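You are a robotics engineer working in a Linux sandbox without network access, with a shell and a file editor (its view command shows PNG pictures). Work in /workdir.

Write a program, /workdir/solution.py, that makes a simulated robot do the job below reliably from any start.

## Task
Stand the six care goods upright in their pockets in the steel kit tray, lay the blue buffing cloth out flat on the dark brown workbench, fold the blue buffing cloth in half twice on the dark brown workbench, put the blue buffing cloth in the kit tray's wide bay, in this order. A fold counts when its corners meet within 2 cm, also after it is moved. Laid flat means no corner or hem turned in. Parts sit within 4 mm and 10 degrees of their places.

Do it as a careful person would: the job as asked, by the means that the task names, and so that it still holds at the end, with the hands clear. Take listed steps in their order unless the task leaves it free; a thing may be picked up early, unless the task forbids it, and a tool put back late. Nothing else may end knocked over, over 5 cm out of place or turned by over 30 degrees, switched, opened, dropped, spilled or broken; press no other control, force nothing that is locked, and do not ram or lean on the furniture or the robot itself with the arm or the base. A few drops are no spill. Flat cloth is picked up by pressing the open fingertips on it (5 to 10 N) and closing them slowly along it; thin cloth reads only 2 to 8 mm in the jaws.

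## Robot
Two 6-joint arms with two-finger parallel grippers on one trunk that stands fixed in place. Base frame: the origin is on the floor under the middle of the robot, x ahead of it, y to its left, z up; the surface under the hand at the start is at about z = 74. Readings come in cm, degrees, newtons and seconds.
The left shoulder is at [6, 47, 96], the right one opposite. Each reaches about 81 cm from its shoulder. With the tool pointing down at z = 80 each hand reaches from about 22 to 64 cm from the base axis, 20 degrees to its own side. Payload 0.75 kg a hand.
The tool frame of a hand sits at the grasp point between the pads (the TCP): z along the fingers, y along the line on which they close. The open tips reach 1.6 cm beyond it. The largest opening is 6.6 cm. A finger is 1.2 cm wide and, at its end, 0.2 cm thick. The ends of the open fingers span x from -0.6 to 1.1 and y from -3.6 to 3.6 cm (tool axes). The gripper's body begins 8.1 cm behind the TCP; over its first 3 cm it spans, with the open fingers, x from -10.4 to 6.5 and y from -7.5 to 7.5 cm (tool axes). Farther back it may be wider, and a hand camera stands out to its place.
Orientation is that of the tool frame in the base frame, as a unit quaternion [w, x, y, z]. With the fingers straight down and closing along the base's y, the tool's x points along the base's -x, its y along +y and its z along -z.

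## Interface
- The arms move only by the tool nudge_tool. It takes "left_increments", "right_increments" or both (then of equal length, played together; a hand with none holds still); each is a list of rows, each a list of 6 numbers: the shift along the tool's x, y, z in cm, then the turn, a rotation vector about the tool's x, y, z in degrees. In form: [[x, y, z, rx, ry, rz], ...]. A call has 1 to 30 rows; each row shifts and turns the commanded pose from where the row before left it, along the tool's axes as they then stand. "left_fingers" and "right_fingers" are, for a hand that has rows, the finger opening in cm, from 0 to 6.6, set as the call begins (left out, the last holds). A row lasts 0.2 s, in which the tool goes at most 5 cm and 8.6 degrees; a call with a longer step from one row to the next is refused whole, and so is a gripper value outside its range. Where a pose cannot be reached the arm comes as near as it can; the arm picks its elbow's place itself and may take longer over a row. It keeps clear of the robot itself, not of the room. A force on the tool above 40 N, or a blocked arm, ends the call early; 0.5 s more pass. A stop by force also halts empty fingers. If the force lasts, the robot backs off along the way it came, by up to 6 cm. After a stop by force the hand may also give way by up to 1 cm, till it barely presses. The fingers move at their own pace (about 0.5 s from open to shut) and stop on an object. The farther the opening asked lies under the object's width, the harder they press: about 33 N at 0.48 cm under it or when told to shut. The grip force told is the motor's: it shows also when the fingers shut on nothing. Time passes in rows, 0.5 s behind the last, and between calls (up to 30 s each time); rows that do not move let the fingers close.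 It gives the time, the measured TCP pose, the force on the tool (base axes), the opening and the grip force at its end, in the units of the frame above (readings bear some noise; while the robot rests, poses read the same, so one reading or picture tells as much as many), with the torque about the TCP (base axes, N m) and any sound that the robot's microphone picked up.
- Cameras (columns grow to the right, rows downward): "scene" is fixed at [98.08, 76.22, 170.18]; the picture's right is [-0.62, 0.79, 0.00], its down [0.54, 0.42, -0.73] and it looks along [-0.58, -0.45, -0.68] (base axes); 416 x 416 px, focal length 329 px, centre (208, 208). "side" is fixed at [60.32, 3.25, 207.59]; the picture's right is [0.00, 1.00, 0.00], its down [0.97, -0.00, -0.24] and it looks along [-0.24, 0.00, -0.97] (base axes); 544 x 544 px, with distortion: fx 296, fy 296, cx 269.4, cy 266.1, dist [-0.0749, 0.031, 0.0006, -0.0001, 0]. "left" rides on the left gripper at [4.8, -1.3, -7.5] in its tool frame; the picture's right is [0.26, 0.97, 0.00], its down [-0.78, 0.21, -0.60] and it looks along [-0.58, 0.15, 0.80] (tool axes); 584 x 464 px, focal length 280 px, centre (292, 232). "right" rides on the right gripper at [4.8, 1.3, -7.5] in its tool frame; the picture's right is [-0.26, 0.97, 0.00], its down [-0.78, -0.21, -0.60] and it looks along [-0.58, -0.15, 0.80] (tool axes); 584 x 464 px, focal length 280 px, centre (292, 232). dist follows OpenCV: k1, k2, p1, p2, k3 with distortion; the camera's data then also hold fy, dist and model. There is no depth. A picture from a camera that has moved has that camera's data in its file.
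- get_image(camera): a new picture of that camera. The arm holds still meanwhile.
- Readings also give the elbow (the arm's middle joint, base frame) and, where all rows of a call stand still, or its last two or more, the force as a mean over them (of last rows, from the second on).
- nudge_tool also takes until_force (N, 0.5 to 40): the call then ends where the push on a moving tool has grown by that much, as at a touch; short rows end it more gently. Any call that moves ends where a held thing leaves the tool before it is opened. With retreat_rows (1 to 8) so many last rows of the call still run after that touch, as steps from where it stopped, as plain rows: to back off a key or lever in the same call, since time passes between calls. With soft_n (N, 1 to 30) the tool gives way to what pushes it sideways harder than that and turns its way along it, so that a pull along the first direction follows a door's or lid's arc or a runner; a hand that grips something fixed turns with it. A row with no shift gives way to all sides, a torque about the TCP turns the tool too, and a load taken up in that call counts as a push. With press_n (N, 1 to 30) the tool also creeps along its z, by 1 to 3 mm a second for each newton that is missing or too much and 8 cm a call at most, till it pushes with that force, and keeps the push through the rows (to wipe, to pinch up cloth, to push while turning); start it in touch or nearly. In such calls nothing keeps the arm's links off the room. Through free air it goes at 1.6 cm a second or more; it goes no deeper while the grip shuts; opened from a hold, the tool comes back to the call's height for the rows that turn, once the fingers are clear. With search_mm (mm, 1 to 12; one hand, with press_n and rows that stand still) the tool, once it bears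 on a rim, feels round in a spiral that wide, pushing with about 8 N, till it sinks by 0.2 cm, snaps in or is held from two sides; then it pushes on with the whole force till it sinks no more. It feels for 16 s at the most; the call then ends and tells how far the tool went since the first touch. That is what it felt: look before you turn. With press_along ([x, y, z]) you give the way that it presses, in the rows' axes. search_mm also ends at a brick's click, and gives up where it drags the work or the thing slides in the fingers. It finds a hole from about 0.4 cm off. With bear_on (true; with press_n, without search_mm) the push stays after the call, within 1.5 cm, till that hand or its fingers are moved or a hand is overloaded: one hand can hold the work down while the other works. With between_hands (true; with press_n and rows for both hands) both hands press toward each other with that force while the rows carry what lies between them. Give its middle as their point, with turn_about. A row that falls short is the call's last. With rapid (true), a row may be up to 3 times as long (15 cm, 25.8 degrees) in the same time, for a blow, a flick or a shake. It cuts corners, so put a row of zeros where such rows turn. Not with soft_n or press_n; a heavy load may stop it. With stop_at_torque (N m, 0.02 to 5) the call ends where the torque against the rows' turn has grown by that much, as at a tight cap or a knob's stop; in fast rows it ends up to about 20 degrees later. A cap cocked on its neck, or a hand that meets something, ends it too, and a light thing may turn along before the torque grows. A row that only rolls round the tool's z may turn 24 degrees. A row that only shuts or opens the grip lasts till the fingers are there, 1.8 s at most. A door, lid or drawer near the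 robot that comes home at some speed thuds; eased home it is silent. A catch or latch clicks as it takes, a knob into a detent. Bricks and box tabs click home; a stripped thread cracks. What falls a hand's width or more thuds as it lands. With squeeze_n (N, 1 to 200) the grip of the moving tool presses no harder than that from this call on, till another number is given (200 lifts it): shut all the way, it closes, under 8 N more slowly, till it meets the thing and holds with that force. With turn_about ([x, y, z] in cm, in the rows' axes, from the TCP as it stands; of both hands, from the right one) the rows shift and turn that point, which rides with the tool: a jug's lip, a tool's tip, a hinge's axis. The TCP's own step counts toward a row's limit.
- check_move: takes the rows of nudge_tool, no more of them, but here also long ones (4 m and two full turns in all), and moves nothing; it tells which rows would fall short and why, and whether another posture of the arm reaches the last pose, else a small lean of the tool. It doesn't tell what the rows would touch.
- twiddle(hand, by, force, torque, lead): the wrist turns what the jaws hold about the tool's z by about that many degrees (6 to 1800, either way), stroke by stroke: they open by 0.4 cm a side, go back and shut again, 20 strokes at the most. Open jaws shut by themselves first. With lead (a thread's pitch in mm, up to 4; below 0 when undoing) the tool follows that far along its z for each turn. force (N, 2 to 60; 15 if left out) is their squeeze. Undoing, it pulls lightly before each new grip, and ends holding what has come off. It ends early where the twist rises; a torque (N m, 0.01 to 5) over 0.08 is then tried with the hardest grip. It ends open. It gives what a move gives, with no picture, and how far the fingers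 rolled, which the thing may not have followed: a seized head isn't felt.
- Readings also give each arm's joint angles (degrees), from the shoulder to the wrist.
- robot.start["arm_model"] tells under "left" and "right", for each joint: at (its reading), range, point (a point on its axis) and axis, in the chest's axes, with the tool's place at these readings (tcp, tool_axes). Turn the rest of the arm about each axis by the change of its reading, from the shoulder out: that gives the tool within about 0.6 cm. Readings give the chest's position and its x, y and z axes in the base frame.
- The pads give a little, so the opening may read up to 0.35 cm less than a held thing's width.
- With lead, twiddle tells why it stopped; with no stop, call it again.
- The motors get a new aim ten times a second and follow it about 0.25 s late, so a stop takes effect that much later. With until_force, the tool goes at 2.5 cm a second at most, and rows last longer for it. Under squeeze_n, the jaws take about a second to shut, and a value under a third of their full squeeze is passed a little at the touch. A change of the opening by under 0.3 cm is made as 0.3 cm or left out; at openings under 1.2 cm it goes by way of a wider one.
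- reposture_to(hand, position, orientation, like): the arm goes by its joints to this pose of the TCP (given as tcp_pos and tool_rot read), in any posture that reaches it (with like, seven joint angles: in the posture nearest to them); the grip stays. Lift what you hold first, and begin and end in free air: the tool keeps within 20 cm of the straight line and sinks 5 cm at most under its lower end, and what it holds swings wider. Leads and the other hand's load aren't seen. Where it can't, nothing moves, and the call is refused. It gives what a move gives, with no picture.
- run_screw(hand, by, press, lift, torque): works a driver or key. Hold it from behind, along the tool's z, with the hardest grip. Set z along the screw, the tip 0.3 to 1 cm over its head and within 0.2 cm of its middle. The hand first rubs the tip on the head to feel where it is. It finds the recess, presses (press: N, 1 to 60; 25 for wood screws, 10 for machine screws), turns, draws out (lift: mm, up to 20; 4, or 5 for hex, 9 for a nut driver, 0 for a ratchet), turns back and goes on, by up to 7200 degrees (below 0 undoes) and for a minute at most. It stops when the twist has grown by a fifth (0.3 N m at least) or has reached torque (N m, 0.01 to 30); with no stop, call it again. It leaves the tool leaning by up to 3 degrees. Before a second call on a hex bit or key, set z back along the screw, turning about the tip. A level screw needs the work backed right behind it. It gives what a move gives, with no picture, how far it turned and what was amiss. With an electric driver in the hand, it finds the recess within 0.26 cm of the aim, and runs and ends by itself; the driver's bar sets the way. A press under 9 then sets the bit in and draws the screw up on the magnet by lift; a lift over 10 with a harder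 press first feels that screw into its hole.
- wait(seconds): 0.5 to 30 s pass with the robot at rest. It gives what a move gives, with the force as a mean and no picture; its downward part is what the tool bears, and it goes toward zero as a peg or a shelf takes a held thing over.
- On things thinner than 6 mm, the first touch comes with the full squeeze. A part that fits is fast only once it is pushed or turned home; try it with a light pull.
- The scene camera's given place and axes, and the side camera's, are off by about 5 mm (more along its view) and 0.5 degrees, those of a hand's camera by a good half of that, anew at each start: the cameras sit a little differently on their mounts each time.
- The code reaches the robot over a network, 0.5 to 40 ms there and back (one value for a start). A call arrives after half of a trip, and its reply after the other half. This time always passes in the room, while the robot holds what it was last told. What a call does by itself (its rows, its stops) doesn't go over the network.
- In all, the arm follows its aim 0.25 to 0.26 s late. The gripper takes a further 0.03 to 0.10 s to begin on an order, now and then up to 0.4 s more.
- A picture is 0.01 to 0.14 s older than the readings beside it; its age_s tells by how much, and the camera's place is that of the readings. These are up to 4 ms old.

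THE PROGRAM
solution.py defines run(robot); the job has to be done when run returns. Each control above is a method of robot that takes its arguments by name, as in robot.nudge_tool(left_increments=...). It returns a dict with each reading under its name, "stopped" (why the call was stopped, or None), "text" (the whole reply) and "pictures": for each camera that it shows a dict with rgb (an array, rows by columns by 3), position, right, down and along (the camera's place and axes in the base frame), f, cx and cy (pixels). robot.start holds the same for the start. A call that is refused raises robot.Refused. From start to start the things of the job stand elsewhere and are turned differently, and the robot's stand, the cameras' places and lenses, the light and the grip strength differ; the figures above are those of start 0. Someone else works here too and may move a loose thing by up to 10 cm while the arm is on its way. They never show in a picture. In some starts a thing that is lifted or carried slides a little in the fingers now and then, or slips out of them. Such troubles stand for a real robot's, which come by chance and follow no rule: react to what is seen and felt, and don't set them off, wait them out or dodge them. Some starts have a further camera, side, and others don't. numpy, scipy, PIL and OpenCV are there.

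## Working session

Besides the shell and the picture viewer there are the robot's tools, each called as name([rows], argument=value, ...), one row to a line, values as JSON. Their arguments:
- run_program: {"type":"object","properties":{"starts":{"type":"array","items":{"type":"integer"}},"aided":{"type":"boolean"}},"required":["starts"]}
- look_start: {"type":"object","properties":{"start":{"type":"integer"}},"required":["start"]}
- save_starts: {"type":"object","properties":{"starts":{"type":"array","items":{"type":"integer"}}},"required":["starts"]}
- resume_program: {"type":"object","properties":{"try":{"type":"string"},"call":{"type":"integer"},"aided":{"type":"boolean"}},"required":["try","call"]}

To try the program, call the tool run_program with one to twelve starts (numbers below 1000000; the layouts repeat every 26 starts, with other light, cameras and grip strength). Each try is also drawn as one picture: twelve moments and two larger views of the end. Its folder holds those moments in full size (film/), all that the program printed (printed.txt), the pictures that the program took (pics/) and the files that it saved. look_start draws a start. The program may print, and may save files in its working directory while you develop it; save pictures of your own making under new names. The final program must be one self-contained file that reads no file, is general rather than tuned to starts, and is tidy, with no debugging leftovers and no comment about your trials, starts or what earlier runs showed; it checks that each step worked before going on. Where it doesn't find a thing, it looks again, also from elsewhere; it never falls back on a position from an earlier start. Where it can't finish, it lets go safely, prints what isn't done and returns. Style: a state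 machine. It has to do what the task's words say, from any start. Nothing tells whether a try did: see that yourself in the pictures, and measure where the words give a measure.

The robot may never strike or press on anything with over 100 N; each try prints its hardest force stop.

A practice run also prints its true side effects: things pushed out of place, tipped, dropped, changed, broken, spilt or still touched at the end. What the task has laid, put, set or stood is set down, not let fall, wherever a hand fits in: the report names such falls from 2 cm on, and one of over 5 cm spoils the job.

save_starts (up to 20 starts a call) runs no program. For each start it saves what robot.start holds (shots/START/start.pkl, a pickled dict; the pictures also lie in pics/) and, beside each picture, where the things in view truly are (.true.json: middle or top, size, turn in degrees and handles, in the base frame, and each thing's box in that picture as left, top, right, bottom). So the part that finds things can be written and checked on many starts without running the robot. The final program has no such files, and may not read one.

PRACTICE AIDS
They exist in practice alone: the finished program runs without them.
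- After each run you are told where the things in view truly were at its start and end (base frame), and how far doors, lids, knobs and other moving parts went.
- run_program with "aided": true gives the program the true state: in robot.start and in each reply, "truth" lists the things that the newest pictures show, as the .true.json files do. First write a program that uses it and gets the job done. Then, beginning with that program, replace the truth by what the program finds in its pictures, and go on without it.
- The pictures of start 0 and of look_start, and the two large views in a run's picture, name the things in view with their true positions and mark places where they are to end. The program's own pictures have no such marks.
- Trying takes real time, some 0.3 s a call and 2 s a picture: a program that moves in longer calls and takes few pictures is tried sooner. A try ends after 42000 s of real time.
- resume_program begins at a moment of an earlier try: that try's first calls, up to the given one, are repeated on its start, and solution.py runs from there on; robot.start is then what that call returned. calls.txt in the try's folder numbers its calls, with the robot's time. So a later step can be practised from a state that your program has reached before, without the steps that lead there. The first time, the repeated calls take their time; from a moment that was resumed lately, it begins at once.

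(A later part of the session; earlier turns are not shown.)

```bash
cd /workdir && cat src/g_sheet.py && grep -n "P(\|LOG\|true(\|CLOTH(\|SHOW(\|EXTRA(\|WHY\|V\.get\|OPT" src/[a-i]_*.py | cut -c1-200
```

```text
# ---------------------------------------------------------------- seeing the cloth

LENGTH, WIDTH, CELL, LINE = 38.8, 29.3, 4.85, 0.8
QUARTER = vec(15.5, 20.5)
CLOTH_POINTS = BENCH_CHART.points(BENCH + 0.2)


def over(values, limit):
    return np.maximum(values - limit, 0)


def angle_between(a, b):
    return np.degrees(np.arccos(np.clip(a @ b, -1, 1)))


def on_bench(point):
    return vec(point[0], point[1], BENCH)


def disk(radius):
    size = 2 * int(round(radius / BENCH_CHART.cell)) + 1
    return cv2.getStructuringElement(cv2.MORPH_ELLIPSE, (size, size))


def sharpness(view, points, steepest=0.68):
    """How well a view shows points on the bench: 0 where it does not, or only at a slant."""
    distance = np.linalg.norm(points - view.pose.p, axis=-1)
    steep = (view.pose.p[2] - points[..., 2]) / distance
    return np.where(view.shows(view.project(points)) & (steep > steepest), steep ** 3 / distance, 0)


def cloth_chart(view, points):
    """How much each cell of the bench's chart looks like the cloth, blue or white amid blue, in a view. Glare takes the blue out of white."""
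    tint = view.tint - view.bench_tint.astype(np.float32)
    blueness = tint[..., 1] - tint[..., 0] + 0.15 * np.clip((view.smooth[..., 1] - 225) / 25, 0, 1)
    blue_or_white = np.clip(np.minimum((blueness + 0.3 * tint[..., 2] - 0.42) / 0.3, (blueness - 0.12) / 0.1) + 0.5, 0, 1)
    pixels = view.project(points)
    blue = cv2.morphologyEx((sample(view.likeness("blue"), pixels) > 0.5).astype(np.uint8), cv2.MORPH_OPEN, disk(0.2))
    return sample(blue_or_white, pixels) * cv2.dilate(blue, disk(1.4))


def paleness(view, points):
    """How far from blue a view shows the points."""
    return sample(view.tint[..., 0] - view.tint[..., 1], view.project(points))


def weave_chart(pale):
    """For each cell, a complex number whose angle is four times the heading of the cloth's white lines there."""
    pale = cv2.GaussianBlur(pale, (0, 0), 1.2)
    slope = np.gradient(pale, axis=1) + 1j * np.gradient(pale, axis=0)
    return ndimage.uniform_filter(slope ** 4 / (np.abs(slope) ** 2 + 1e-9), 7)


def white_line(view, point, across):
    """How far across from a point a view shows the white line that runs by it, or None."""
    steps = np.arange(-2.3, 2.31, 0.1)
    points = point + 0.2 * UP + steps[:, None, None] * across + np.arange(-1.6, 1.7, 0.2)[:, None] * np.cross(UP, across)
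    pale = np.median(paleness(view, points), axis=1)
    peak = over(pale, (pale.max() + np.median(pale)) / 2) * (np.abs(steps - steps[pale.argmax()]) < 0.7)
    P('  line %.2f at %.2f' % (pale.max() - np.median(pale), peak @ steps / (peak.sum() + 1e-9)))
    return peak @ steps / peak.sum() if peak.max() > 0.08 else None


Tip = collections.namedtuple("Tip", "place legs flaw")


class Sheet:
    """The cloth as views show it at some height above the bench, each place taken from the view that shows it best."""

    def __init__(self, world, views=(), height=0.2):
        self.bench, self.height = world.surface(), height
        self.likeness, self.pale, self.sharpness = np.zeros((3, *BENCH_CHART.shape), np.float32)
        self.mask, self.weave = np.zeros(BENCH_CHART.shape, np.uint8), np.zeros(BENCH_CHART.shape, complex)
        self.area, self.outline, self.depth = 0.0, None, None
        for view in views:
            self.add(view)

    def add(self, view):
        points = BENCH_CHART.points(BENCH + self.height)
        pale, shown = paleness(view, points), sharpness(view, points)
        better = shown > self.sharpness
        for chart, seen in ((self.likeness, cloth_chart(view, points)), (self.pale, pale), (self.weave, weave_chart(pale)), (self.sharpness, shown)):
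            chart[better] = seen[better]
        mask = cv2.morphologyEx((cv2.GaussianBlur(self.likeness, (0, 0), 0.7) > 0.5).astype(np.uint8), cv2.MORPH_OPEN, disk(0.4))
        pieces, count = ndimage.label(mask)
        sizes = ndimage.sum(self.bench, pieces, range(1, count + 1)) * BENCH_CHART.cell ** 2
        if count and sizes.max() > 8:
            self.mask = ndimage.binary_fill_holes(pieces == 1 + sizes.argmax()).astype(np.uint8)
            contour = cv2.findContours(self.mask, cv2.RETR_EXTERNAL, cv2.CHAIN_APPROX_NONE)[0][0][:, 0]
            self.outline = np.column_stack([BENCH_CHART.places(contour), np.full(len(contour), BENCH)])
            self.area = self.mask.sum() * BENCH_CHART.cell ** 2
            self.depth = distance_chart(self.mask == 0) - distance_chart(self.mask == 1)

    def unseen(self):
        """Points to which the cloth may go on beyond what the views show."""
        return CLOTH_POINTS[(cv2.dilate(self.mask, disk(1.0)) > 0) & (self.sharpness == 0)]

    def rectangle(self):
        """The least rectangle round the cloth: a frame with y along its long side, toward the left, and its size."""
        (x, y), size, angle = cv2.minAreaRect(self.outline[:, :2].astype(np.float32))
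        return Pose(vec(x, y, BENCH), about_z(wrap(angle + 90 * (size[0] > size[1]), 180))), np.sort(size)

    def corner(self, far, left):
        """Where the cloth's edges meet at a corner of its rectangle, given by signs, and how far it stays from there."""
        frame, size = self.rectangle()
        points = frame.local(self.outline)[:, :2] * (far, left)
        gaps = np.linalg.norm(points - size / 2, axis=1)
        corner = np.percentile(points[gaps < gaps.min() + 4.5], 85, axis=0)
        return frame.apply(np.append(corner * (far, left), 0)), np.linalg.norm(points - corner, axis=1).min()

    def hems_meet(self, far, left):
        """The same by the hems well away from that corner, which may be turned in."""
        frame, size = self.rectangle()
        points = size / 2 - frame.local(self.outline)[:, :2] * (far, left)
        corner = [np.median(points[np.argsort(np.abs(points[:, 1 - i] - 10) + points[:, i] / 4)[:30], i]) for i in (0, 1)]
        return frame.apply(np.append((size / 2 - corner) * (far, left), 0)), np.linalg.norm(points - corner, axis=1).min()

    def strays(self, size, corner):
        """How far at the most the outline strays from a rectangle of that size: by its corners' places, their cuts, and its dents."""
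        signs = np.array([(1, 1), (1, -1), (-1, -1), (-1, 1)])
        corners, cuts = map(np.array, zip(*[corner(*sign) for sign in signs]))
        seen, ideal = (points @ (1, 1j) for points in (corners[:, :2], signs * (size + 0.6) / 2))
        fitted = seen.mean() + ideal * np.exp(1j * np.angle(np.vdot(ideal, seen - seen.mean())))
        edges = np.linspace(corners, np.roll(corners, 1, axis=0), 60).reshape(-1, 3)
        uncut = (spatial.distance.cdist(edges, corners) > 2 * cuts).all(1)
        return vec(np.abs(seen - fitted).max(), cuts.max(), (-on_chart(self.depth, edges) * uncut).max())

    def turned_in(self, corner, ways):
        """Where the white lines put the flat cloth's corner, whose hems run these ways, and how much of it is missing."""
        steps, band = np.arange(0.5, 1.5, 0.02) * CELL, np.arange(1.2, 1.81, 0.05) * CELL
        for way, across in (ways, ways[::-1], ways):
            pale = np.median(sample(self.pale, BENCH_CHART.cells(corner + steps[:, None, None] * way + band[:, None] * across)), axis=1)
            corner = corner + way * np.angle(over(pale, np.median(pale)) ** 2 @ np.exp(2j * np.pi * steps / CELL)) / (2 * np.pi) * CELL
        points = (self.outline - corner) @ ways.T
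        hems = [points[np.abs(points[:, 1 - i] - 1.5 * CELL) < 1.5, i].min(initial=CELL) for i in (0, 1)]
        return corner, max((points - np.clip(hems, -LINE / 2, LINE / 2)).sum(1).min() / np.sqrt(2), max(hems) - LINE / 2)

    def middle_line(self, axis):
        """How far along an axis of its rectangle the flat cloth's middle line lies off its true middle, for the lines begin at one hem."""
        frame, steps = self.rectangle()[0], np.arange(-23, 23, 0.1)
        cells = BENCH_CHART.cells(frame.p + steps[:, None, None] * frame.R[:, axis] + np.arange(-11, 12)[:, None] * frame.R[:, 1 - axis])
        cloth, pale = sample(self.likeness, cells), sample(self.pale, cells)
        places = steps[:, None] - steps @ cloth / cloth.sum(0)
        P('  phase %.2f' % (np.angle(np.sum((pale - np.median(pale)) * (np.abs(places) < 2.5 * CELL) * np.exp(2j * np.pi * places / CELL))) / 2 / np.pi * CELL))
        return LINE / 2 * np.sign(np.sum(pale * (np.abs(places) < 2.5 * CELL) * np.sin(2 * np.pi * places / CELL)))

    def across_weave(self, place, way):
        """How far a direction is from following the white lines round a place, from 0 to 1."""
        points = place + box_points(*[np.arange(-6, 6.1, 0.4)] * 2, (0,))
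        weave = on_chart(self.weave, points) * (on_chart(self.depth, points) > 0.8)
        return (abs(weave.sum()) - (weave.sum() * np.exp(-4j * np.radians(heading(way)))).real) / (2 * np.abs(weave).sum() + 1e-3)

    def cut(self, start, way, across):
        """Along a band from `start`, 1.2 to 3.8 cm to one side: the steps from where it meets the cloth on, and its paleness at each."""
        steps = np.arange(-4, 14, 0.1)
        cells = BENCH_CHART.cells(start + steps[:, None, None] * way + np.arange(1.2, 3.9, 0.2)[:, None] * across)
        cloth, pale = (np.median(sample(chart, cells), axis=1) for chart in (self.likeness, self.pale))
        edge = np.cumsum(0.5 - cloth[steps < 6]).argmax() + 1
        return steps[edge:], pale[edge:]

    def creased_on_line(self, corner, way, across):
        """Whether a crease lies on a white line near a corner, so that no line shows just inside it."""
        pale = self.cut(corner, way, across)[1][:32]
        P('  crease', ''.join('%d' % np.clip((x - pale.min()) * 12, 0, 9) for x in pale))
        return (pale - np.minimum.accumulate(pale)).max() < 0.15

    def layer_corners(self, corner, inward, side):
        """Near a folded cloth's open corner: where its outline has that corner, and where, by the white lines, its top layer has."""
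        ways, edges, lines = np.array([inward, -side]), np.zeros(2), np.zeros(2)
        for i in (0, 1, 0):
            steps, pale = self.cut(corner + edges[1 - i] * ways[1 - i], ways[i], ways[1 - i])
            edges[i], window = steps[0] + 0.2, np.abs(steps - steps[0] - CELL) < CELL / 2
            wave = over(pale[window], np.median(pale[window])) @ np.exp(2j * np.pi * (steps[window] - edges[i]) / CELL)
            lines[i] = edges[i] + wrap(np.angle(wave) / (2 * np.pi) * CELL - 1.4, CELL) + 1.4
        P('  layers', edges, lines)
        return [corner + edges @ ways, corner + lines @ ways]

    def tips(self):
        """The outline's convex corners, each with the directions of its two legs and how unlike a true corner it is."""
        ring = np.vstack([self.outline, self.outline[:1]])
        run = np.append(0, np.cumsum(np.linalg.norm(np.diff(ring, axis=0), axis=1)))
        steps = np.arange(0, run[-1], 0.2)
        at = lambda shift: np.column_stack([np.interp(steps + shift, run, ring[:, i], period=run[-1]) for i in range(3)])
        bulge = on_chart(self.depth, (at(-2.5) + at(2.5)) / 2) > 0
        bulge = bulge * np.linalg.norm((at(-2.5) + at(2.5)) / 2 - at(0), axis=1)
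        found = np.flatnonzero((bulge == ndimage.maximum_filter1d(bulge, 21, mode="wrap")) & (bulge > 0.6))
        legs = [[unit(at(5 * side)[i] - at(side)[i]) for side in (-1, 1)] for i in found]
        return [Tip(at(0)[i], pair, min(abs(angle_between(*pair) - 90) / 30, 1) + min(over(1.35, bulge[i]) / 0.5, 1))
                for i, pair in zip(found, legs)]

    def alignment(self, start, end, parts=4):
        """How well the white lines on the cloth's side of a line follow it, from -1 to 1: they do along a hem that lies on top."""
        inward = unit(np.cross(end - start, UP))
        inward *= np.sign(inward @ (self.outline.mean(0) - start))
        points = np.linspace(start, end, 160)[:, None] + np.arange(0, 6, 0.25)[:, None] * inward
        weave = (on_chart(self.weave, points) * (on_chart(self.depth, points) > 1.2)).reshape(parts, -1)
        return np.mean((weave.sum(1) * np.exp(-4j * np.radians(heading(end - start)))).real / (np.abs(weave).sum(1) + 1e-3))

    def true_corners(self):
        """The places of the outline's tips, those first that are square and lie along the white lines."""
        doubt = lambda tip: tip.flaw - sum(self.alignment(tip.place, tip.place + 9 * leg, 1) for leg in tip.legs)
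        return [tip.place for tip in sorted(self.tips(), key=doubt)]

    def offset(self, view, point, radius):
        """How far from where it was charted a closer view shows the cloth round a point, or None if it differs."""
        likeness, shown = cloth_chart(view, CLOTH_POINTS), sharpness(view, CLOTH_POINTS, 0.4)
        column, row = np.round(BENCH_CHART.cells(point)).astype(int)
        half, reach = int(radius / BENCH_CHART.cell), 20
        around = lambda chart, size: cv2.getRectSubPix(np.float32(chart), (2 * size + 1,) * 2, (float(column), float(row)))
        weight = around(shown > 0, half) * disk(half * BENCH_CHART.cell)
        misfit = cv2.matchTemplate(around(self.likeness, half + reach), around(likeness, half), cv2.TM_SQDIFF, mask=weight)
        shifts = np.stack(np.meshgrid(*[np.arange(-reach, reach + 1)] * 2), -1) * BENCH_CHART.cell
        misfit = misfit * BENCH_CHART.cell ** 2 + 0.3 * np.linalg.norm(shifts, axis=2)
        share = np.exp((misfit.min() - misfit) / 0.3)
        shift = (shifts * share[..., None]).sum((0, 1)) / share.sum()
        cloth = (around(likeness, half) * weight).sum() * BENCH_CHART.cell ** 2
        P('  offset', -shift, 'misfit %.1f cloth %.0f' % (misfit.min(), cloth))
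        return flat(-shift) if misfit.min() < 2 + radius and norm(shift) < 3.6 and cloth > 6 else None
src/f_plan.py:70:        P('  rim', match.max(), BENCH_CHART.points(0)[row, column] + (2, 16, 0))
src/f_plan.py:121:        P('  tray share %.2f' % share, len(fits), len(visible_edges(view, self.tray)[0]), shift, read.twist_to(pose))
src/g_sheet.py:62:    P('  line %.2f at %.2f' % (pale.max() - np.median(pale), peak @ steps / (peak.sum() + 1e-9)))
src/g_sheet.py:146:        P('  phase %.2f' % (np.angle(np.sum((pale - np.median(pale)) * (np.abs(places) < 2.5 * CELL) * np.exp(2j * np.pi * places / CELL))) / 2 / np.pi * CELL))
src/g_sheet.py:166:        P('  crease', ''.join('%d' % np.clip((x - pale.min()) * 12, 0, 9) for x in pale))
src/g_sheet.py:177:        P('  layers', edges, lines)
src/g_sheet.py:219:        P('  offset', -shift, 'misfit %.1f cloth %.0f' % (misfit.min(), cloth))
src/h_hold.py:63:                WHY['joints ' + arm.side] += 1
src/h_hold.py:66:                WHY['room %s %s' % (arm.side, 'walls foam plate bin rags t t t t t t t'.split()[world.gaps(pose.apply(snug_cloud(opening)))[1:].argmin()])] += 1
src/h_hold.py:70:            WHY['apart'] += 1
src/h_hold.py:216:            WHY['stroke ' + self.arm.side] += 1
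src/h_hold.py:286:        P('  pressed', arm.side, 'lean', pinch.lean, (arm.tool.p - pinch.tool.p).round(1), 'F', arm.force[2])
src/h_hold.py:306:            P('  aside', flat(arm.tool.p - shut.tool.p)[:2], (arm.tool.p - shut.tool.p)[2].round(2))
src/h_hold.py:310:            P('  pinched', arm.side, arm.opening, flat(arm.tool.p - shut.tool.p)[:2])
src/h_hold.py:336:        P('  stroke', arm.side, (arm.tool.p - last.p).round(1))
src/h_hold.py:343:        CLOTH('arch', grip)
src/h_hold.py:346:        P('  touch', grip.tip_of(arm.tool), arm.force)
src/h_hold.py:348:        P('  slid', grip.tip_of(arm.tool), arm.force)
src/h_hold.py:351:        P('  in', grip.tip_of(arm.tool))
src/h_hold.py:359:        CLOTH('shut %.2f' % arm.opening, grip)
src/h_hold.py:415:            P('  span %.1f lag %.2f' % (span, carry.station[4] - span))
src/h_hold.py:427:        P('  iron', fitting)
src/i_lay.py:249:    crease, run = corner - grip.inset * side - half * along, half - grip.depth + V.get("over", 0.2)
src/i_lay.py:258:    for grip, joints in face_grips(world, [arm], corners[0], unit(corners[1] - corners[0]), side, (7.6, V.get("depth2", 1.7), V.get("span2", 3.3)), (0, 10, -10)):
src/i_lay.py:279:    way = V.get('way') or np.sign(sheet.middle_line(0) * sheet.middle_line(1))
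src/i_lay.py:317:    for grip, joints in face_grips(world, arms, corner, inward, side, (inset, V.get('depth4', 2.1), 2.6), (0, 12)):
src/i_lay.py:321:                P('  way', way, 'roll', roll)
```

```bash
cd /workdir && cat src/h_hold.py
```

```text
# ---------------------------------------------------------------- holding the cloth

FINGERTIP = vec(0.35, 0, TIP)
JOINT_SOFTNESS = vec(0.16, 0.16, 0.19, 0.5, 0.5, 0.5)
LEANS = np.arange(0.0, 72.0)
SPREAD, SWEEP = 4.0, 1.5


def tips_at(point, R):
    return Pose(point - R @ FINGERTIP, R)


def lean_needed(arm, point, R, axis, reach):
    """The least turn of the tool about `axis` through its tips that brings the wrist within `reach`."""
    back = R @ (arm.model.wrist - FINGERTIP)
    along, angles = axis * (axis @ back), np.radians(LEANS)[:, None]
    wrists = point + along + (back - along) * np.cos(angles) + np.cross(axis, back) * np.sin(angles)
    wrists = arm.base_fault(arm.errors).local(wrists)
    bent = arm.model.posture(wrists)[:, 1] - arm.errors[1] < arm.model.limits[1, 1] - 2.5
    easy = bent & (np.linalg.norm(wrists - arm.shoulder, axis=1) < reach)
    return LEANS[easy.argmax() if easy.any() else -1]


def reaching(arm, point, R):
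    """The tool with its tips at the point and axes R, leaning away from its shoulder as far as it has to."""
    axis = np.cross(unit(flat(point - arm.shoulder)), UP)
    return tips_at(point, turn(lean_needed(arm, point, R, axis, 57.0) * axis) @ R)


@functools.lru_cache(maxsize=None)
def snug_cloud(opening):
    """The gripper's points without the corners of its body's bounds, which its rail and its brackets leave empty."""
    cloud = gripper_cloud(opening)
    return cloud[(np.abs(cloud[:, :2]) < (4.3, 3.1)).any(1)]


@functools.lru_cache(maxsize=None)
def gripper_tree():
    return spatial.cKDTree(gripper_cloud(SPREAD))


def arms_apart(joints):
    """The gap between the arms at the given joint angles."""
    if len(joints) < 2:
        return np.inf
    tools = [arm.tool_at(q) for arm, q in joints.items()]
    limbs = [np.linspace(tool.apply(arm.model.wrist), arm.model.chain(q + arm.errors[:6])[1][2], 7)
             for tool, (arm, q) in zip(tools, joints.items())]
    hands = gripper_tree().query(tools[0].local(tools[1].apply(gripper_cloud(SPREAD))))[0].min()
    forearms = [gripper_tree().query(tool.local(limb))[0].min() - 5.5 for tool, limb in zip(tools, limbs[::-1])]
    return min(hands, *forearms, spatial.distance.cdist(*limbs).min() - 11)


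def passage(world, joints, stages, room=0.3, opening=3.0):
    """The arms' joints after they have gone from `joints` through stages of poses, or None if they cannot."""
    joints = dict(joints)
    for stage in stages:
        for arm, pose in zip(joints, stage):
            path = arm.line([pose], 3.0, seed=joints[arm])
            if path is None or any(q[4] < 10 or abs(q[5]) > 172 for q in path):
                WHY['joints ' + arm.side] += 1
                return None
            if world.gaps(pose.apply(snug_cloud(opening)))[1:].min() < room:
                WHY['room %s %s' % (arm.side, 'walls foam plate bin rags t t t t t t t'.split()[world.gaps(pose.apply(snug_cloud(opening)))[1:].argmin()])] += 1
                return None
            joints[arm] = path[-1]
        if arms_apart(joints) < 1.5:
            WHY['apart'] += 1
            return None
    return joints


class Pinch:
    """How a hand sets its open fingertips on the cloth round a point, with its camera facing `yaw`.

    It leans about the line of its fingertips as far as reach and room ask; `joints` is None where no lean will do.
    A `roll` lets it reach farther, but then only one fingertip bears."""

    def __init__(self, world, arm, point, yaw, eye_distance=18.0, roll=0.0):
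        self.world, self.arm, self.point, self.yaw = world, arm, on_bench(point), yaw
        self.level, self.eye_distance, self.roll = pointing_down(yaw), eye_distance, roll
        axis, roll_axis = (np.cross(way * np.sign(way @ (self.point - arm.shoulder)), UP) for way in self.level.T[:2])
        rolled = turn(roll * roll_axis) @ self.level
        least, self.joints = lean_needed(arm, self.point, rolled, axis, 57.5), None
        for self.lean in [lean for lean in (least, least + 10, least + 20, least + 30) if lean <= 48] + [-5, -12, -24] * int(least == 0):
            R = turn(self.lean * axis) @ rolled
            edge = vec(0.5 * np.clip(-R[2, 0] / 0.15, -1, 1), 0, 0)
            self.tool = Pose(self.point + 0.2 * UP - R @ (FINGERTIP + edge), R)
            self.gap = min(world.gaps(self.tool.apply(snug_cloud(SPREAD)))[1:].min(), self.tool.apply(GRIPPER[-8:])[:, 2].min() - BENCH - 0.8)
            self.joints = arm.joints_for(self.tool, np.zeros(6)) if self.gap > 0.8 else None
            if self.joints is not None:
                break

    def shifted(self, shift):
        return Pinch(self.world, self.arm, self.point + shift, self.yaw, self.eye_distance, self.roll)

    def nudged(self, shift):
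        """The shifted pinch if the hand reaches it, else this one."""
        pinch = self.shifted(shift)
        return self if pinch.joints is None else pinch

    def sideways(self, way):
        """The direction in which the fingers close, as far as it goes that way."""
        closing = self.level[:, 1]
        return closing * np.clip(1.5 * closing @ unit(way), -1, 1)

    def pressing(self, force):
        """Joints at which the fingertips bear down with about that force."""
        return self.joints - 0.46 * force * JOINT_SOFTNESS * self.arm.model.jacobian(self.joints)[1][2]

    def lookout_joints(self):
        """Joints above the pinch at which the camera looks at its place, or None."""
        tool = Pose(self.point - self.tool.R @ self.arm.mount.apply(self.eye_distance * unit((0, -0.4, 1))), self.tool.R)
        for height in (8, 11, 14):
            tool = tool.shifted(over(BENCH + height, tool.apply(FINGERTIP)[2]) * UP)
            if self.world.gaps(tool.apply(gripper_cloud(OPEN))).min() > 1.0:
                return self.arm.joints_for(tool, self.joints)
        return None

    def cost(self):
        """How awkward the pinch is; infinite where the hand does not reach or fit, with some reach to spare."""
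        if self.joints is None or abs(self.joints[5]) > 165 or self.joints[4] < 12 or self.lookout_joints is None \
                or self.shifted(1.8 * unit(flat(self.point - self.arm.shoulder))).joints is None:
            return np.inf
        return (self.lean / 25) ** 2 + 0.6 * over(2.5, self.gap) + over(abs(self.joints[5]), 90) / 60


class Carry:
    """One or two hands that carry the cloth together, to stations: their middle's x, y and z, their turn and their span.

    A single hand leads the cloth away from a point `behind` it."""

    def __init__(self, pinches, behind=None):
        self.pinches, self.arms = pinches, [pinch.arm for pinch in pinches]
        self.behind = behind
        self.middle = np.mean([pinch.point for pinch in pinches], axis=0)
        self.line = pinches[0].point - (pinches[-1].point if behind is None else behind)
        self.station = vec(*self.middle[:2], BENCH + 2.2, 0, norm(pinches[0].point - pinches[-1].point))

    def tips(self, station):
        return [station[:3] + about_z(station[3]) @ unit(pinch.point - self.middle) * station[4] / 2 for pinch in self.pinches]

    def stages(self, stations, step=4.0):
        """The tools' poses on the way through the stations."""
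        fine = [self.station]
        for end in stations:
            change = np.abs(end - fine[-1])
            fine += list(np.linspace(fine[-1], end, int(max(norm(change[:3]), change[3] / 3, change[4] / 2) / step) + 2)[1:])
        return [[reaching(pinch.arm, tip, about_z(station[3]) @ pinch.level) for pinch, tip in zip(self.pinches, self.tips(station))]
                for station in fine[1:]]

    def passable(self, world, stations):
        return passage(world, {pinch.arm: pinch.joints for pinch in self.pinches}, self.stages(stations, 6.0)) is not None


@dataclasses.dataclass
class FaceGrip:
    """How a hand takes all the layers of a folded cloth near an open corner, `inset` from its `side` and `depth` inside its hem.

    A stroke raises the end into an arch. The hand then lies over, slides its lower finger in under the arch and shuts."""

    world: World
    arm: Arm
    stroker: Arm
    corner: np.ndarray
    inward: np.ndarray
    side: np.ndarray
    inset: float
    depth: float
    gathered: float
    facing: float
    askew: float

    ROLL, GAPE = 60.0, 6.0

    def __post_init__(self):
        self.hem = self.corner - self.inset * self.side
        self.way = about_z(self.askew * np.cross(self.side, self.inward)[2]) @ self.inward
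        self.level, self.axis = pointing_down(heading(self.way) + self.facing), np.cross(self.way, UP)

    def stroke(self):
        deep = (1.4 + OPEN / 2 * abs(self.way @ self.side)) / (self.way @ self.inward)
        return Pinch(self.world, self.stroker, self.hem + deep * self.way, heading(self.way) + 180 * (self.stroker is not self.arm), 20.0)

    def shifted(self, shift):
        return dataclasses.replace(self, corner=self.corner + shift)

    def pose(self, point, roll, spin=0.0):
        """The tool with its tips at a point, lying over by `roll` and turned about the vertical by `spin`."""
        return reaching(self.arm, point, about_z(spin) @ turn(roll * self.axis) @ self.level)

    def lower_tip(self, depth, height):
        """The open tool lying over with its lower fingertip so far inside the hem and above the bench."""
        R = turn(self.ROLL * self.axis) @ self.level
        return Pose(self.hem + depth * self.way + height * UP - R @ (FINGERTIP - vec(0, np.sign(R[2, 1]) * self.GAPE / 2, 0)), R)

    def tip_of(self, tool):
        """How far inside the hem and above the bench the open tool's lower fingertip is."""
        tip = tool.apply(FINGERTIP - vec(0, np.sign(tool.R[2, 1]) * self.GAPE / 2, 0)) - self.hem
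        return vec(tip @ self.way, tip[2])

    def lying_over(self):
        return [self.pose(self.hem - 3 * self.way + 5 * UP, 0.5 * self.ROLL), self.lower_tip(-2.2, 1.5), self.lower_tip(-1.6, 0.5)]

    def shut(self):
        return tips_at(self.hem + self.depth * self.way + 1.1 * UP, turn(48 * self.axis) @ self.level)

    def joints_when_in(self):
        """The joints with the finger under the arch, or None if the hand does not reach or fit on the way there."""
        if not np.isfinite(self.stroke.cost):
            WHY['stroke ' + self.arm.side] += 1
            return None
        poses = [*self.lying_over(), self.lower_tip(-1.1, -0.1), self.lower_tip(self.depth, 0.5)]
        joints = self.arm.joints_for(poses[0], np.zeros(6))
        return None if joints is None else passage(self.world, {self.arm: joints}, [[pose] for pose in poses], 1.0)


class Hands:
    """What the hands do with the cloth."""

    def __init__(self, body, calibration):
        self.body, self.calibration = body, calibration
        self.taken_at, self.pinches, self.blanks = {}, {}, {}

    def outlook(self, arm, joints):
        """The view that the open hand would have at these joints."""
        if arm not in self.blanks:
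            self.body.set_fingers([arm], OPEN, squeeze_n=200)
            self.blanks[arm] = self.body.look(arm)
        view = copy.copy(self.blanks[arm])
        view.pose = arm.camera_at(joints)[0]
        return view

    def overlook(self, arm, points, clear=82.0):
        """Joints from which a hand sees all the points as well as it can."""
        aims = points.mean(0) + box_points((-4, 0, 4), (-4, 0, 4), (0,))[::2]
        options = [q for aim in aims for q in arm.viewpoints(aim, (22, 27, 33, 40), clear)]
        if not options:
            raise Trouble("the %s hand cannot see the cloth" % arm.side)
        return max(options, key=lambda q: np.log(sharpness(self.outlook(arm, q), points) + 1e-4).sum())

    def look_from(self, arm, joints):
        self.body.rise(arm, 82)
        self.body.travel(arm, joints, 86, OPEN)
        return self.body.look(arm)

    def look_for(self, sheet, arm, joints, point, radius):
        """Look from these joints. Returns the view and how far from its charted place it shows the cloth round a point."""
        view = self.look_from(arm, joints)
        shift = sheet.offset(view, point, radius)
        if shift is None:
            raise Trouble("the cloth does not lie as it was seen")
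        return view, shift

    def glance(self, sheet, arm, corner, inward, side):
        """The same from above a folded cloth's corner."""
        steps = np.arange(-2.5, 9, 1.4)
        self.body.park(self.body.other(arm))
        joints = self.overlook(arm, corner + box_points(steps, steps, (0,))[:, :2] @ np.array([inward, -side]))
        return self.look_for(sheet, arm, joints, corner, 6.0)

    def sight(self, sheet, pinch, point):
        """From above a pinch, see how far from its charted place the cloth round a point lies."""
        return self.look_for(sheet, pinch.arm, pinch.lookout_joints, point, 6.0)[1]

    def sight_line(self, sheet, pinch, hem, aside):
        """The same for a pinch that is to be so far aside from the middle of the flat cloth's short hem, by the white line there."""
        view, shift = self.look_for(sheet, pinch.arm, pinch.lookout_joints, hem, 17.0)
        across = sheet.rectangle()[0].R[:, 0]
        line = white_line(view, pinch.point + shift + 0.7 * unit(pinch.point - hem), across)
        return shift + across * (aside if line is None else line - sheet.middle_line(0) + aside)

    def press(self, pinch, opening, force):
        """Set the fingertips down on the cloth; on the bench, that also tells how high they truly are."""
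        body, arm = self.body, pinch.arm
        if pinch.joints is None:
            raise Trouble("the %s hand does not reach the cloth" % arm.side)
        body.move(arm, [pinch.tool.shifted(4 * UP), pinch.tool.shifted(1.2 * UP)], 2.5, opening)
        body.settle([arm], 0.22)
        self.slide([pinch], None, force)
        P('  pressed', arm.side, 'lean', pinch.lean, (arm.tool.p - pinch.tool.p).round(1), 'F', arm.force[2])
        if pinch.world.level_at(pinch.point) == BENCH:
            self.calibration.touch(arm, arm.tool.p[2] - pinch.tool.p[2] - 0.1)

    def slide(self, pinches, opening, force):
        """Set the fingers' opening while the hands go on to pinches close by, bearing down."""
        paths = {pinch.arm: np.linspace(pinch.arm.goal, pinch.pressing(force), 5)[1:] for pinch in pinches}
        self.body.follow(paths, opening, free=False, squeeze_n=60)

    def pinch(self, pinch, inward):
        """Press the open fingertips on the cloth, draw the outer one to the inner one and lift a little. Returns the pinch then.

        The closing fingers push the soft arm aside. It lifts from where it then is, since springing back would pleat the cloth."""
        body, arm = self.body, pinch.arm
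        for force, least in ((7, 0.16), (9, 0.12)):
            self.press(pinch, SPREAD, force)
            shut = pinch.nudged(pinch.sideways(inward) * SPREAD / 2)
            self.taken_at[arm] = shut.tool
            with contextlib.suppress(Slip):
                self.slide([shut], 0.0, force)
            P('  aside', flat(arm.tool.p - shut.tool.p)[:2], (arm.tool.p - shut.tool.p)[2].round(2))
            shut = shut.nudged(flat(arm.tool.p - shut.tool.p))
            with contextlib.suppress(Slip):
                body.follow({arm: [shut.pressing(4)] + (arm.line([shut.tool.shifted(2 * UP)], 1.0, seed=shut.joints) or [])}, 0.0, free=False)
            P('  pinched', arm.side, arm.opening, flat(arm.tool.p - shut.tool.p)[:2])
            if self.holding(arm, least):
                self.pinches[arm] = shut
                return shut
        raise Trouble("the %s hand does not get hold of the cloth" % arm.side)

    def arch(self, grip):
        """Gather the end into an arch that is high enough to stand by itself."""
        body, arm = self.body, grip.stroker
        self.press(grip.stroke, OPEN, 5.5)
        with contextlib.suppress(Slip):
            body.follow({arm: [arm.goal] * 2}, grip.gathered, free=False, squeeze_n=200)
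        with contextlib.suppress(Slip):
            body.move(arm, [grip.stroke.tool.shifted(1.3 * UP)], 1.0, grip.gathered + 0.5, free=False)
        body.move(arm, [grip.stroke.tool.shifted(3.5 * UP)], 1.5, OPEN, free=False)

    def smooth(self, pinch):
        """Press the fingertips astride an arch and part them, so that it lies flat again."""
        self.set_down_on(pinch, 2.5)
        self.body.follow({pinch.arm: [pinch.arm.goal] * 3}, OPEN, free=False)
        self.body.move(pinch.arm, [pinch.tool.shifted(4 * UP)], 1.5, free=False)

    def stroke(self, pinches, force):
        """Take a hand that bears on the cloth along through pinches, and lift it."""
        arm, last = pinches[0].arm, pinches[-1].tool
        self.body.follow({arm: [pinch.pressing(force) for pinch in pinches + pinches[-1:]]}, free=False)
        P('  stroke', arm.side, (arm.tool.p - last.p).round(1))
        self.body.move(arm, [last.shifted(2 * UP), last.shifted(5 * UP)], 1.5, free=False)

    def slide_under(self, grip):
        """Feel for the bench with the lower finger, and slide it along the bench in under the arch."""
        body, arm = self.body, grip.arm
        body.settle([arm], 0.2)
        CLOTH('arch', grip)
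        body.move(arm, [grip.lower_tip(-1.4, -0.8)], 0.4, free=False)
        floor = grip.tip_of(arm.tool)[1]
        P('  touch', grip.tip_of(arm.tool), arm.force)
        body.move(arm, [grip.lower_tip(-1.2, floor - 0.25), grip.lower_tip(grip.depth - 1.1, floor - 0.25)], 0.5, free=False)
        P('  slid', grip.tip_of(arm.tool), arm.force)
        lag = np.clip(grip.depth - 1.1 - grip.tip_of(arm.tool)[0], 0, 1.2)
        body.move(arm, [grip.lower_tip(grip.depth - 1.1 + lag, floor - 0.1), grip.lower_tip(grip.depth + lag / 2, floor + 0.6)], 0.5, free=False)
        P('  in', grip.tip_of(arm.tool))

    def shut_on(self, grip, thickness):
        """Lie over, slide in and shut the fingers. If they hold less than that thickness, a layer is left out, and they open again."""
        body, arm = self.body, grip.arm
        body.move(arm, grip.lying_over(), 2.5, grip.GAPE)
        self.slide_under(grip)
        body.follow({arm: arm.line([grip.shut()], 1.0, 3)}, 0.0, free=False)
        CLOTH('shut %.2f' % arm.opening, grip)
        if not thickness < arm.opening < 2.0:
            body.follow({arm: arm.line([grip.lower_tip(grip.depth - 0.5, 0.6)], 1.0, 3)}, grip.GAPE, free=False)
            raise Trouble("the fingers do not hold all the layers")
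        self.taken_at[arm], self.pinches[arm] = grip.shut(), None

    def take_by_faces(self, sheet, grip, thickness):
        """Take a folded cloth's end, each hand after a look of its own, or else leave it smooth. Returns the grip as it then is."""
        body, arm, stroker = self.body, grip.arm, grip.stroker
        own = None if stroker is arm else self.glance(sheet, arm, grip.corner, grip.inward, grip.side)[1]
        body.park(body.other(stroker))
        stroked = grip.shifted(self.sight(sheet, grip.stroke, grip.corner))
        self.arch(stroked)
        grip = stroked if own is None else grip.shifted(own)
        try:
            if own is not None:
                body.park(stroker)
                body.travel(arm, arm.joints_for(grip.lying_over()[0].shifted(5 * UP), np.zeros(6)), 86)
            self.shut_on(grip, thickness)
        except Trouble:
            if arm.tool.p[2] < BENCH + 6:
                body.move(arm, [grip.lower_tip(-2.2, 1.4), grip.lying_over()[0]], 1.0, grip.GAPE, free=False)
            body.park(body.other(stroker))
            self.smooth(stroked.stroke)
            raise
        return grip

    def set_down_on(self, pinch, opening):
        """Come over a pinch and bear lightly on the cloth there with the open fingertips."""
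        self.body.rise(pinch.arm, 82)
        above = (pinch.arm.joints_for(pinch.tool.shifted(height * UP), pinch.joints) for height in (7, 5, 4))
        self.body.travel(pinch.arm, next((q for q in above if q is not None), None), 81, opening)
        self.press(pinch, opening, 4.5)

    def lay_down(self, arm, laying, leaving):
        """Take the cloth through the poses, open the fingers and withdraw."""
        self.body.move(arm, laying, 2.0, free=False)
        if not self.holding(arm):
            raise Trouble("the cloth has left the fingers")
        self.body.follow({arm: arm.line([laying[-1].shifted(0.45 * UP)], 1.0, 2)}, 2.2, free=False)
        self.taken_at.clear()
        self.body.move(arm, leaving, 1.5, free=False)

    def holding(self, arm, least=0.12):
        return arm in self.taken_at and least < arm.opening < 2.0

    def carry(self, carry, stations, step=2.5):
        self.body.move_both(dict(zip(carry.arms, zip(*carry.stages(stations)))), step, free=False)
        carry.station = stations[-1]
        if not all(self.holding(arm) for arm in carry.arms):
            raise Trouble("the cloth has left the fingers")

    def stretch(self, carry, step, most):
        """Part the hands until the cloth between them holds them back; let it come to rest at that span, and return it."""
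        while True:
            span = norm(np.subtract(*[arm.tool.apply(FINGERTIP) for arm in carry.arms]))
            P('  span %.1f lag %.2f' % (span, carry.station[4] - span))
            step = 1.2 if carry.station[4] - span > 0.45 else step
            if carry.station[4] - span > 0.75 or carry.station[4] + step > most:
                break
            self.carry(carry, [carry.station + vec(0, 0, 0, 0, step)])
        self.carry(carry, [vec(*carry.station[:4], span)])
        self.body.wait(1.0)
        return span

    def iron(self, strokes):
        """Land the fingertips and part them under pressure, so that the pinched pleats lie flat again."""
        fitting = [all(pinch.joints is not None for pinch in stroke) for stroke in strokes]
        P('  iron', fitting)
        self.body.move_both({landed.arm: [reaching(landed.arm, landed.point + 1.2 * UP, landed.level) if not fits
                                          else landed.tool.shifted(0.4 * UP)] for (landed, _), fits in zip(strokes, fitting)}, 1.5, free=False)
        for pinches, opening in zip(zip(*itertools.compress(strokes, fitting)), (None, SPREAD + 0.4)):
            self.slide(pinches, opening, 4)

    def let_go(self, carry, opening):
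        """Open the fingers and draw them up and away."""
        self.body.set_fingers(carry.arms, opening)
        self.taken_at.clear()
        paths = {}
        for arm, tip in zip(carry.arms, carry.tips(carry.station)):
            tool, away = arm.tool_at(arm.goal), unit(flat(arm.shoulder - tip))
            paths[arm] = [tool.shifted(3 * UP + away), tool.shifted(10 * UP + 5 * away)]
        self.body.move_both(paths, 1.5, free=False)

    def put_back(self):
        """Lower what the hands hold to where they took it, let go, and rise."""
        body = self.body
        tools = {arm: tool for arm, tool in self.taken_at.items() if self.holding(arm, 0.02)}
        if tools:
            above = lambda arm: tools[arm].shifted(max(arm.tool.p[2] - tools[arm].p[2], 2) * UP)
            far = [arm for arm in tools if norm(flat(arm.tool.p - tools[arm].p)) > 8]
            if far and len(tools) == 1:
                body.rise(far[0], BENCH + 29)
            for stage in (above, lambda arm: tools[arm].shifted(0.8 * UP)):
                goals = {arm: arm.joints_for(stage(arm), np.zeros(6)) for arm in tools}
                if all(q is not None for q in goals.values()):
                    count = max(len(arm.sweep(q)) for arm, q in goals.items())
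                    body.follow({arm: np.linspace(arm.goal, q, 2 * count + 1)[1:] for arm, q in goals.items()}, free=False)
        body.set_fingers(body.arms, SPREAD, squeeze_n=200)
        self.taken_at.clear()
        for arm in body.arms:
            body.rise(arm)
```

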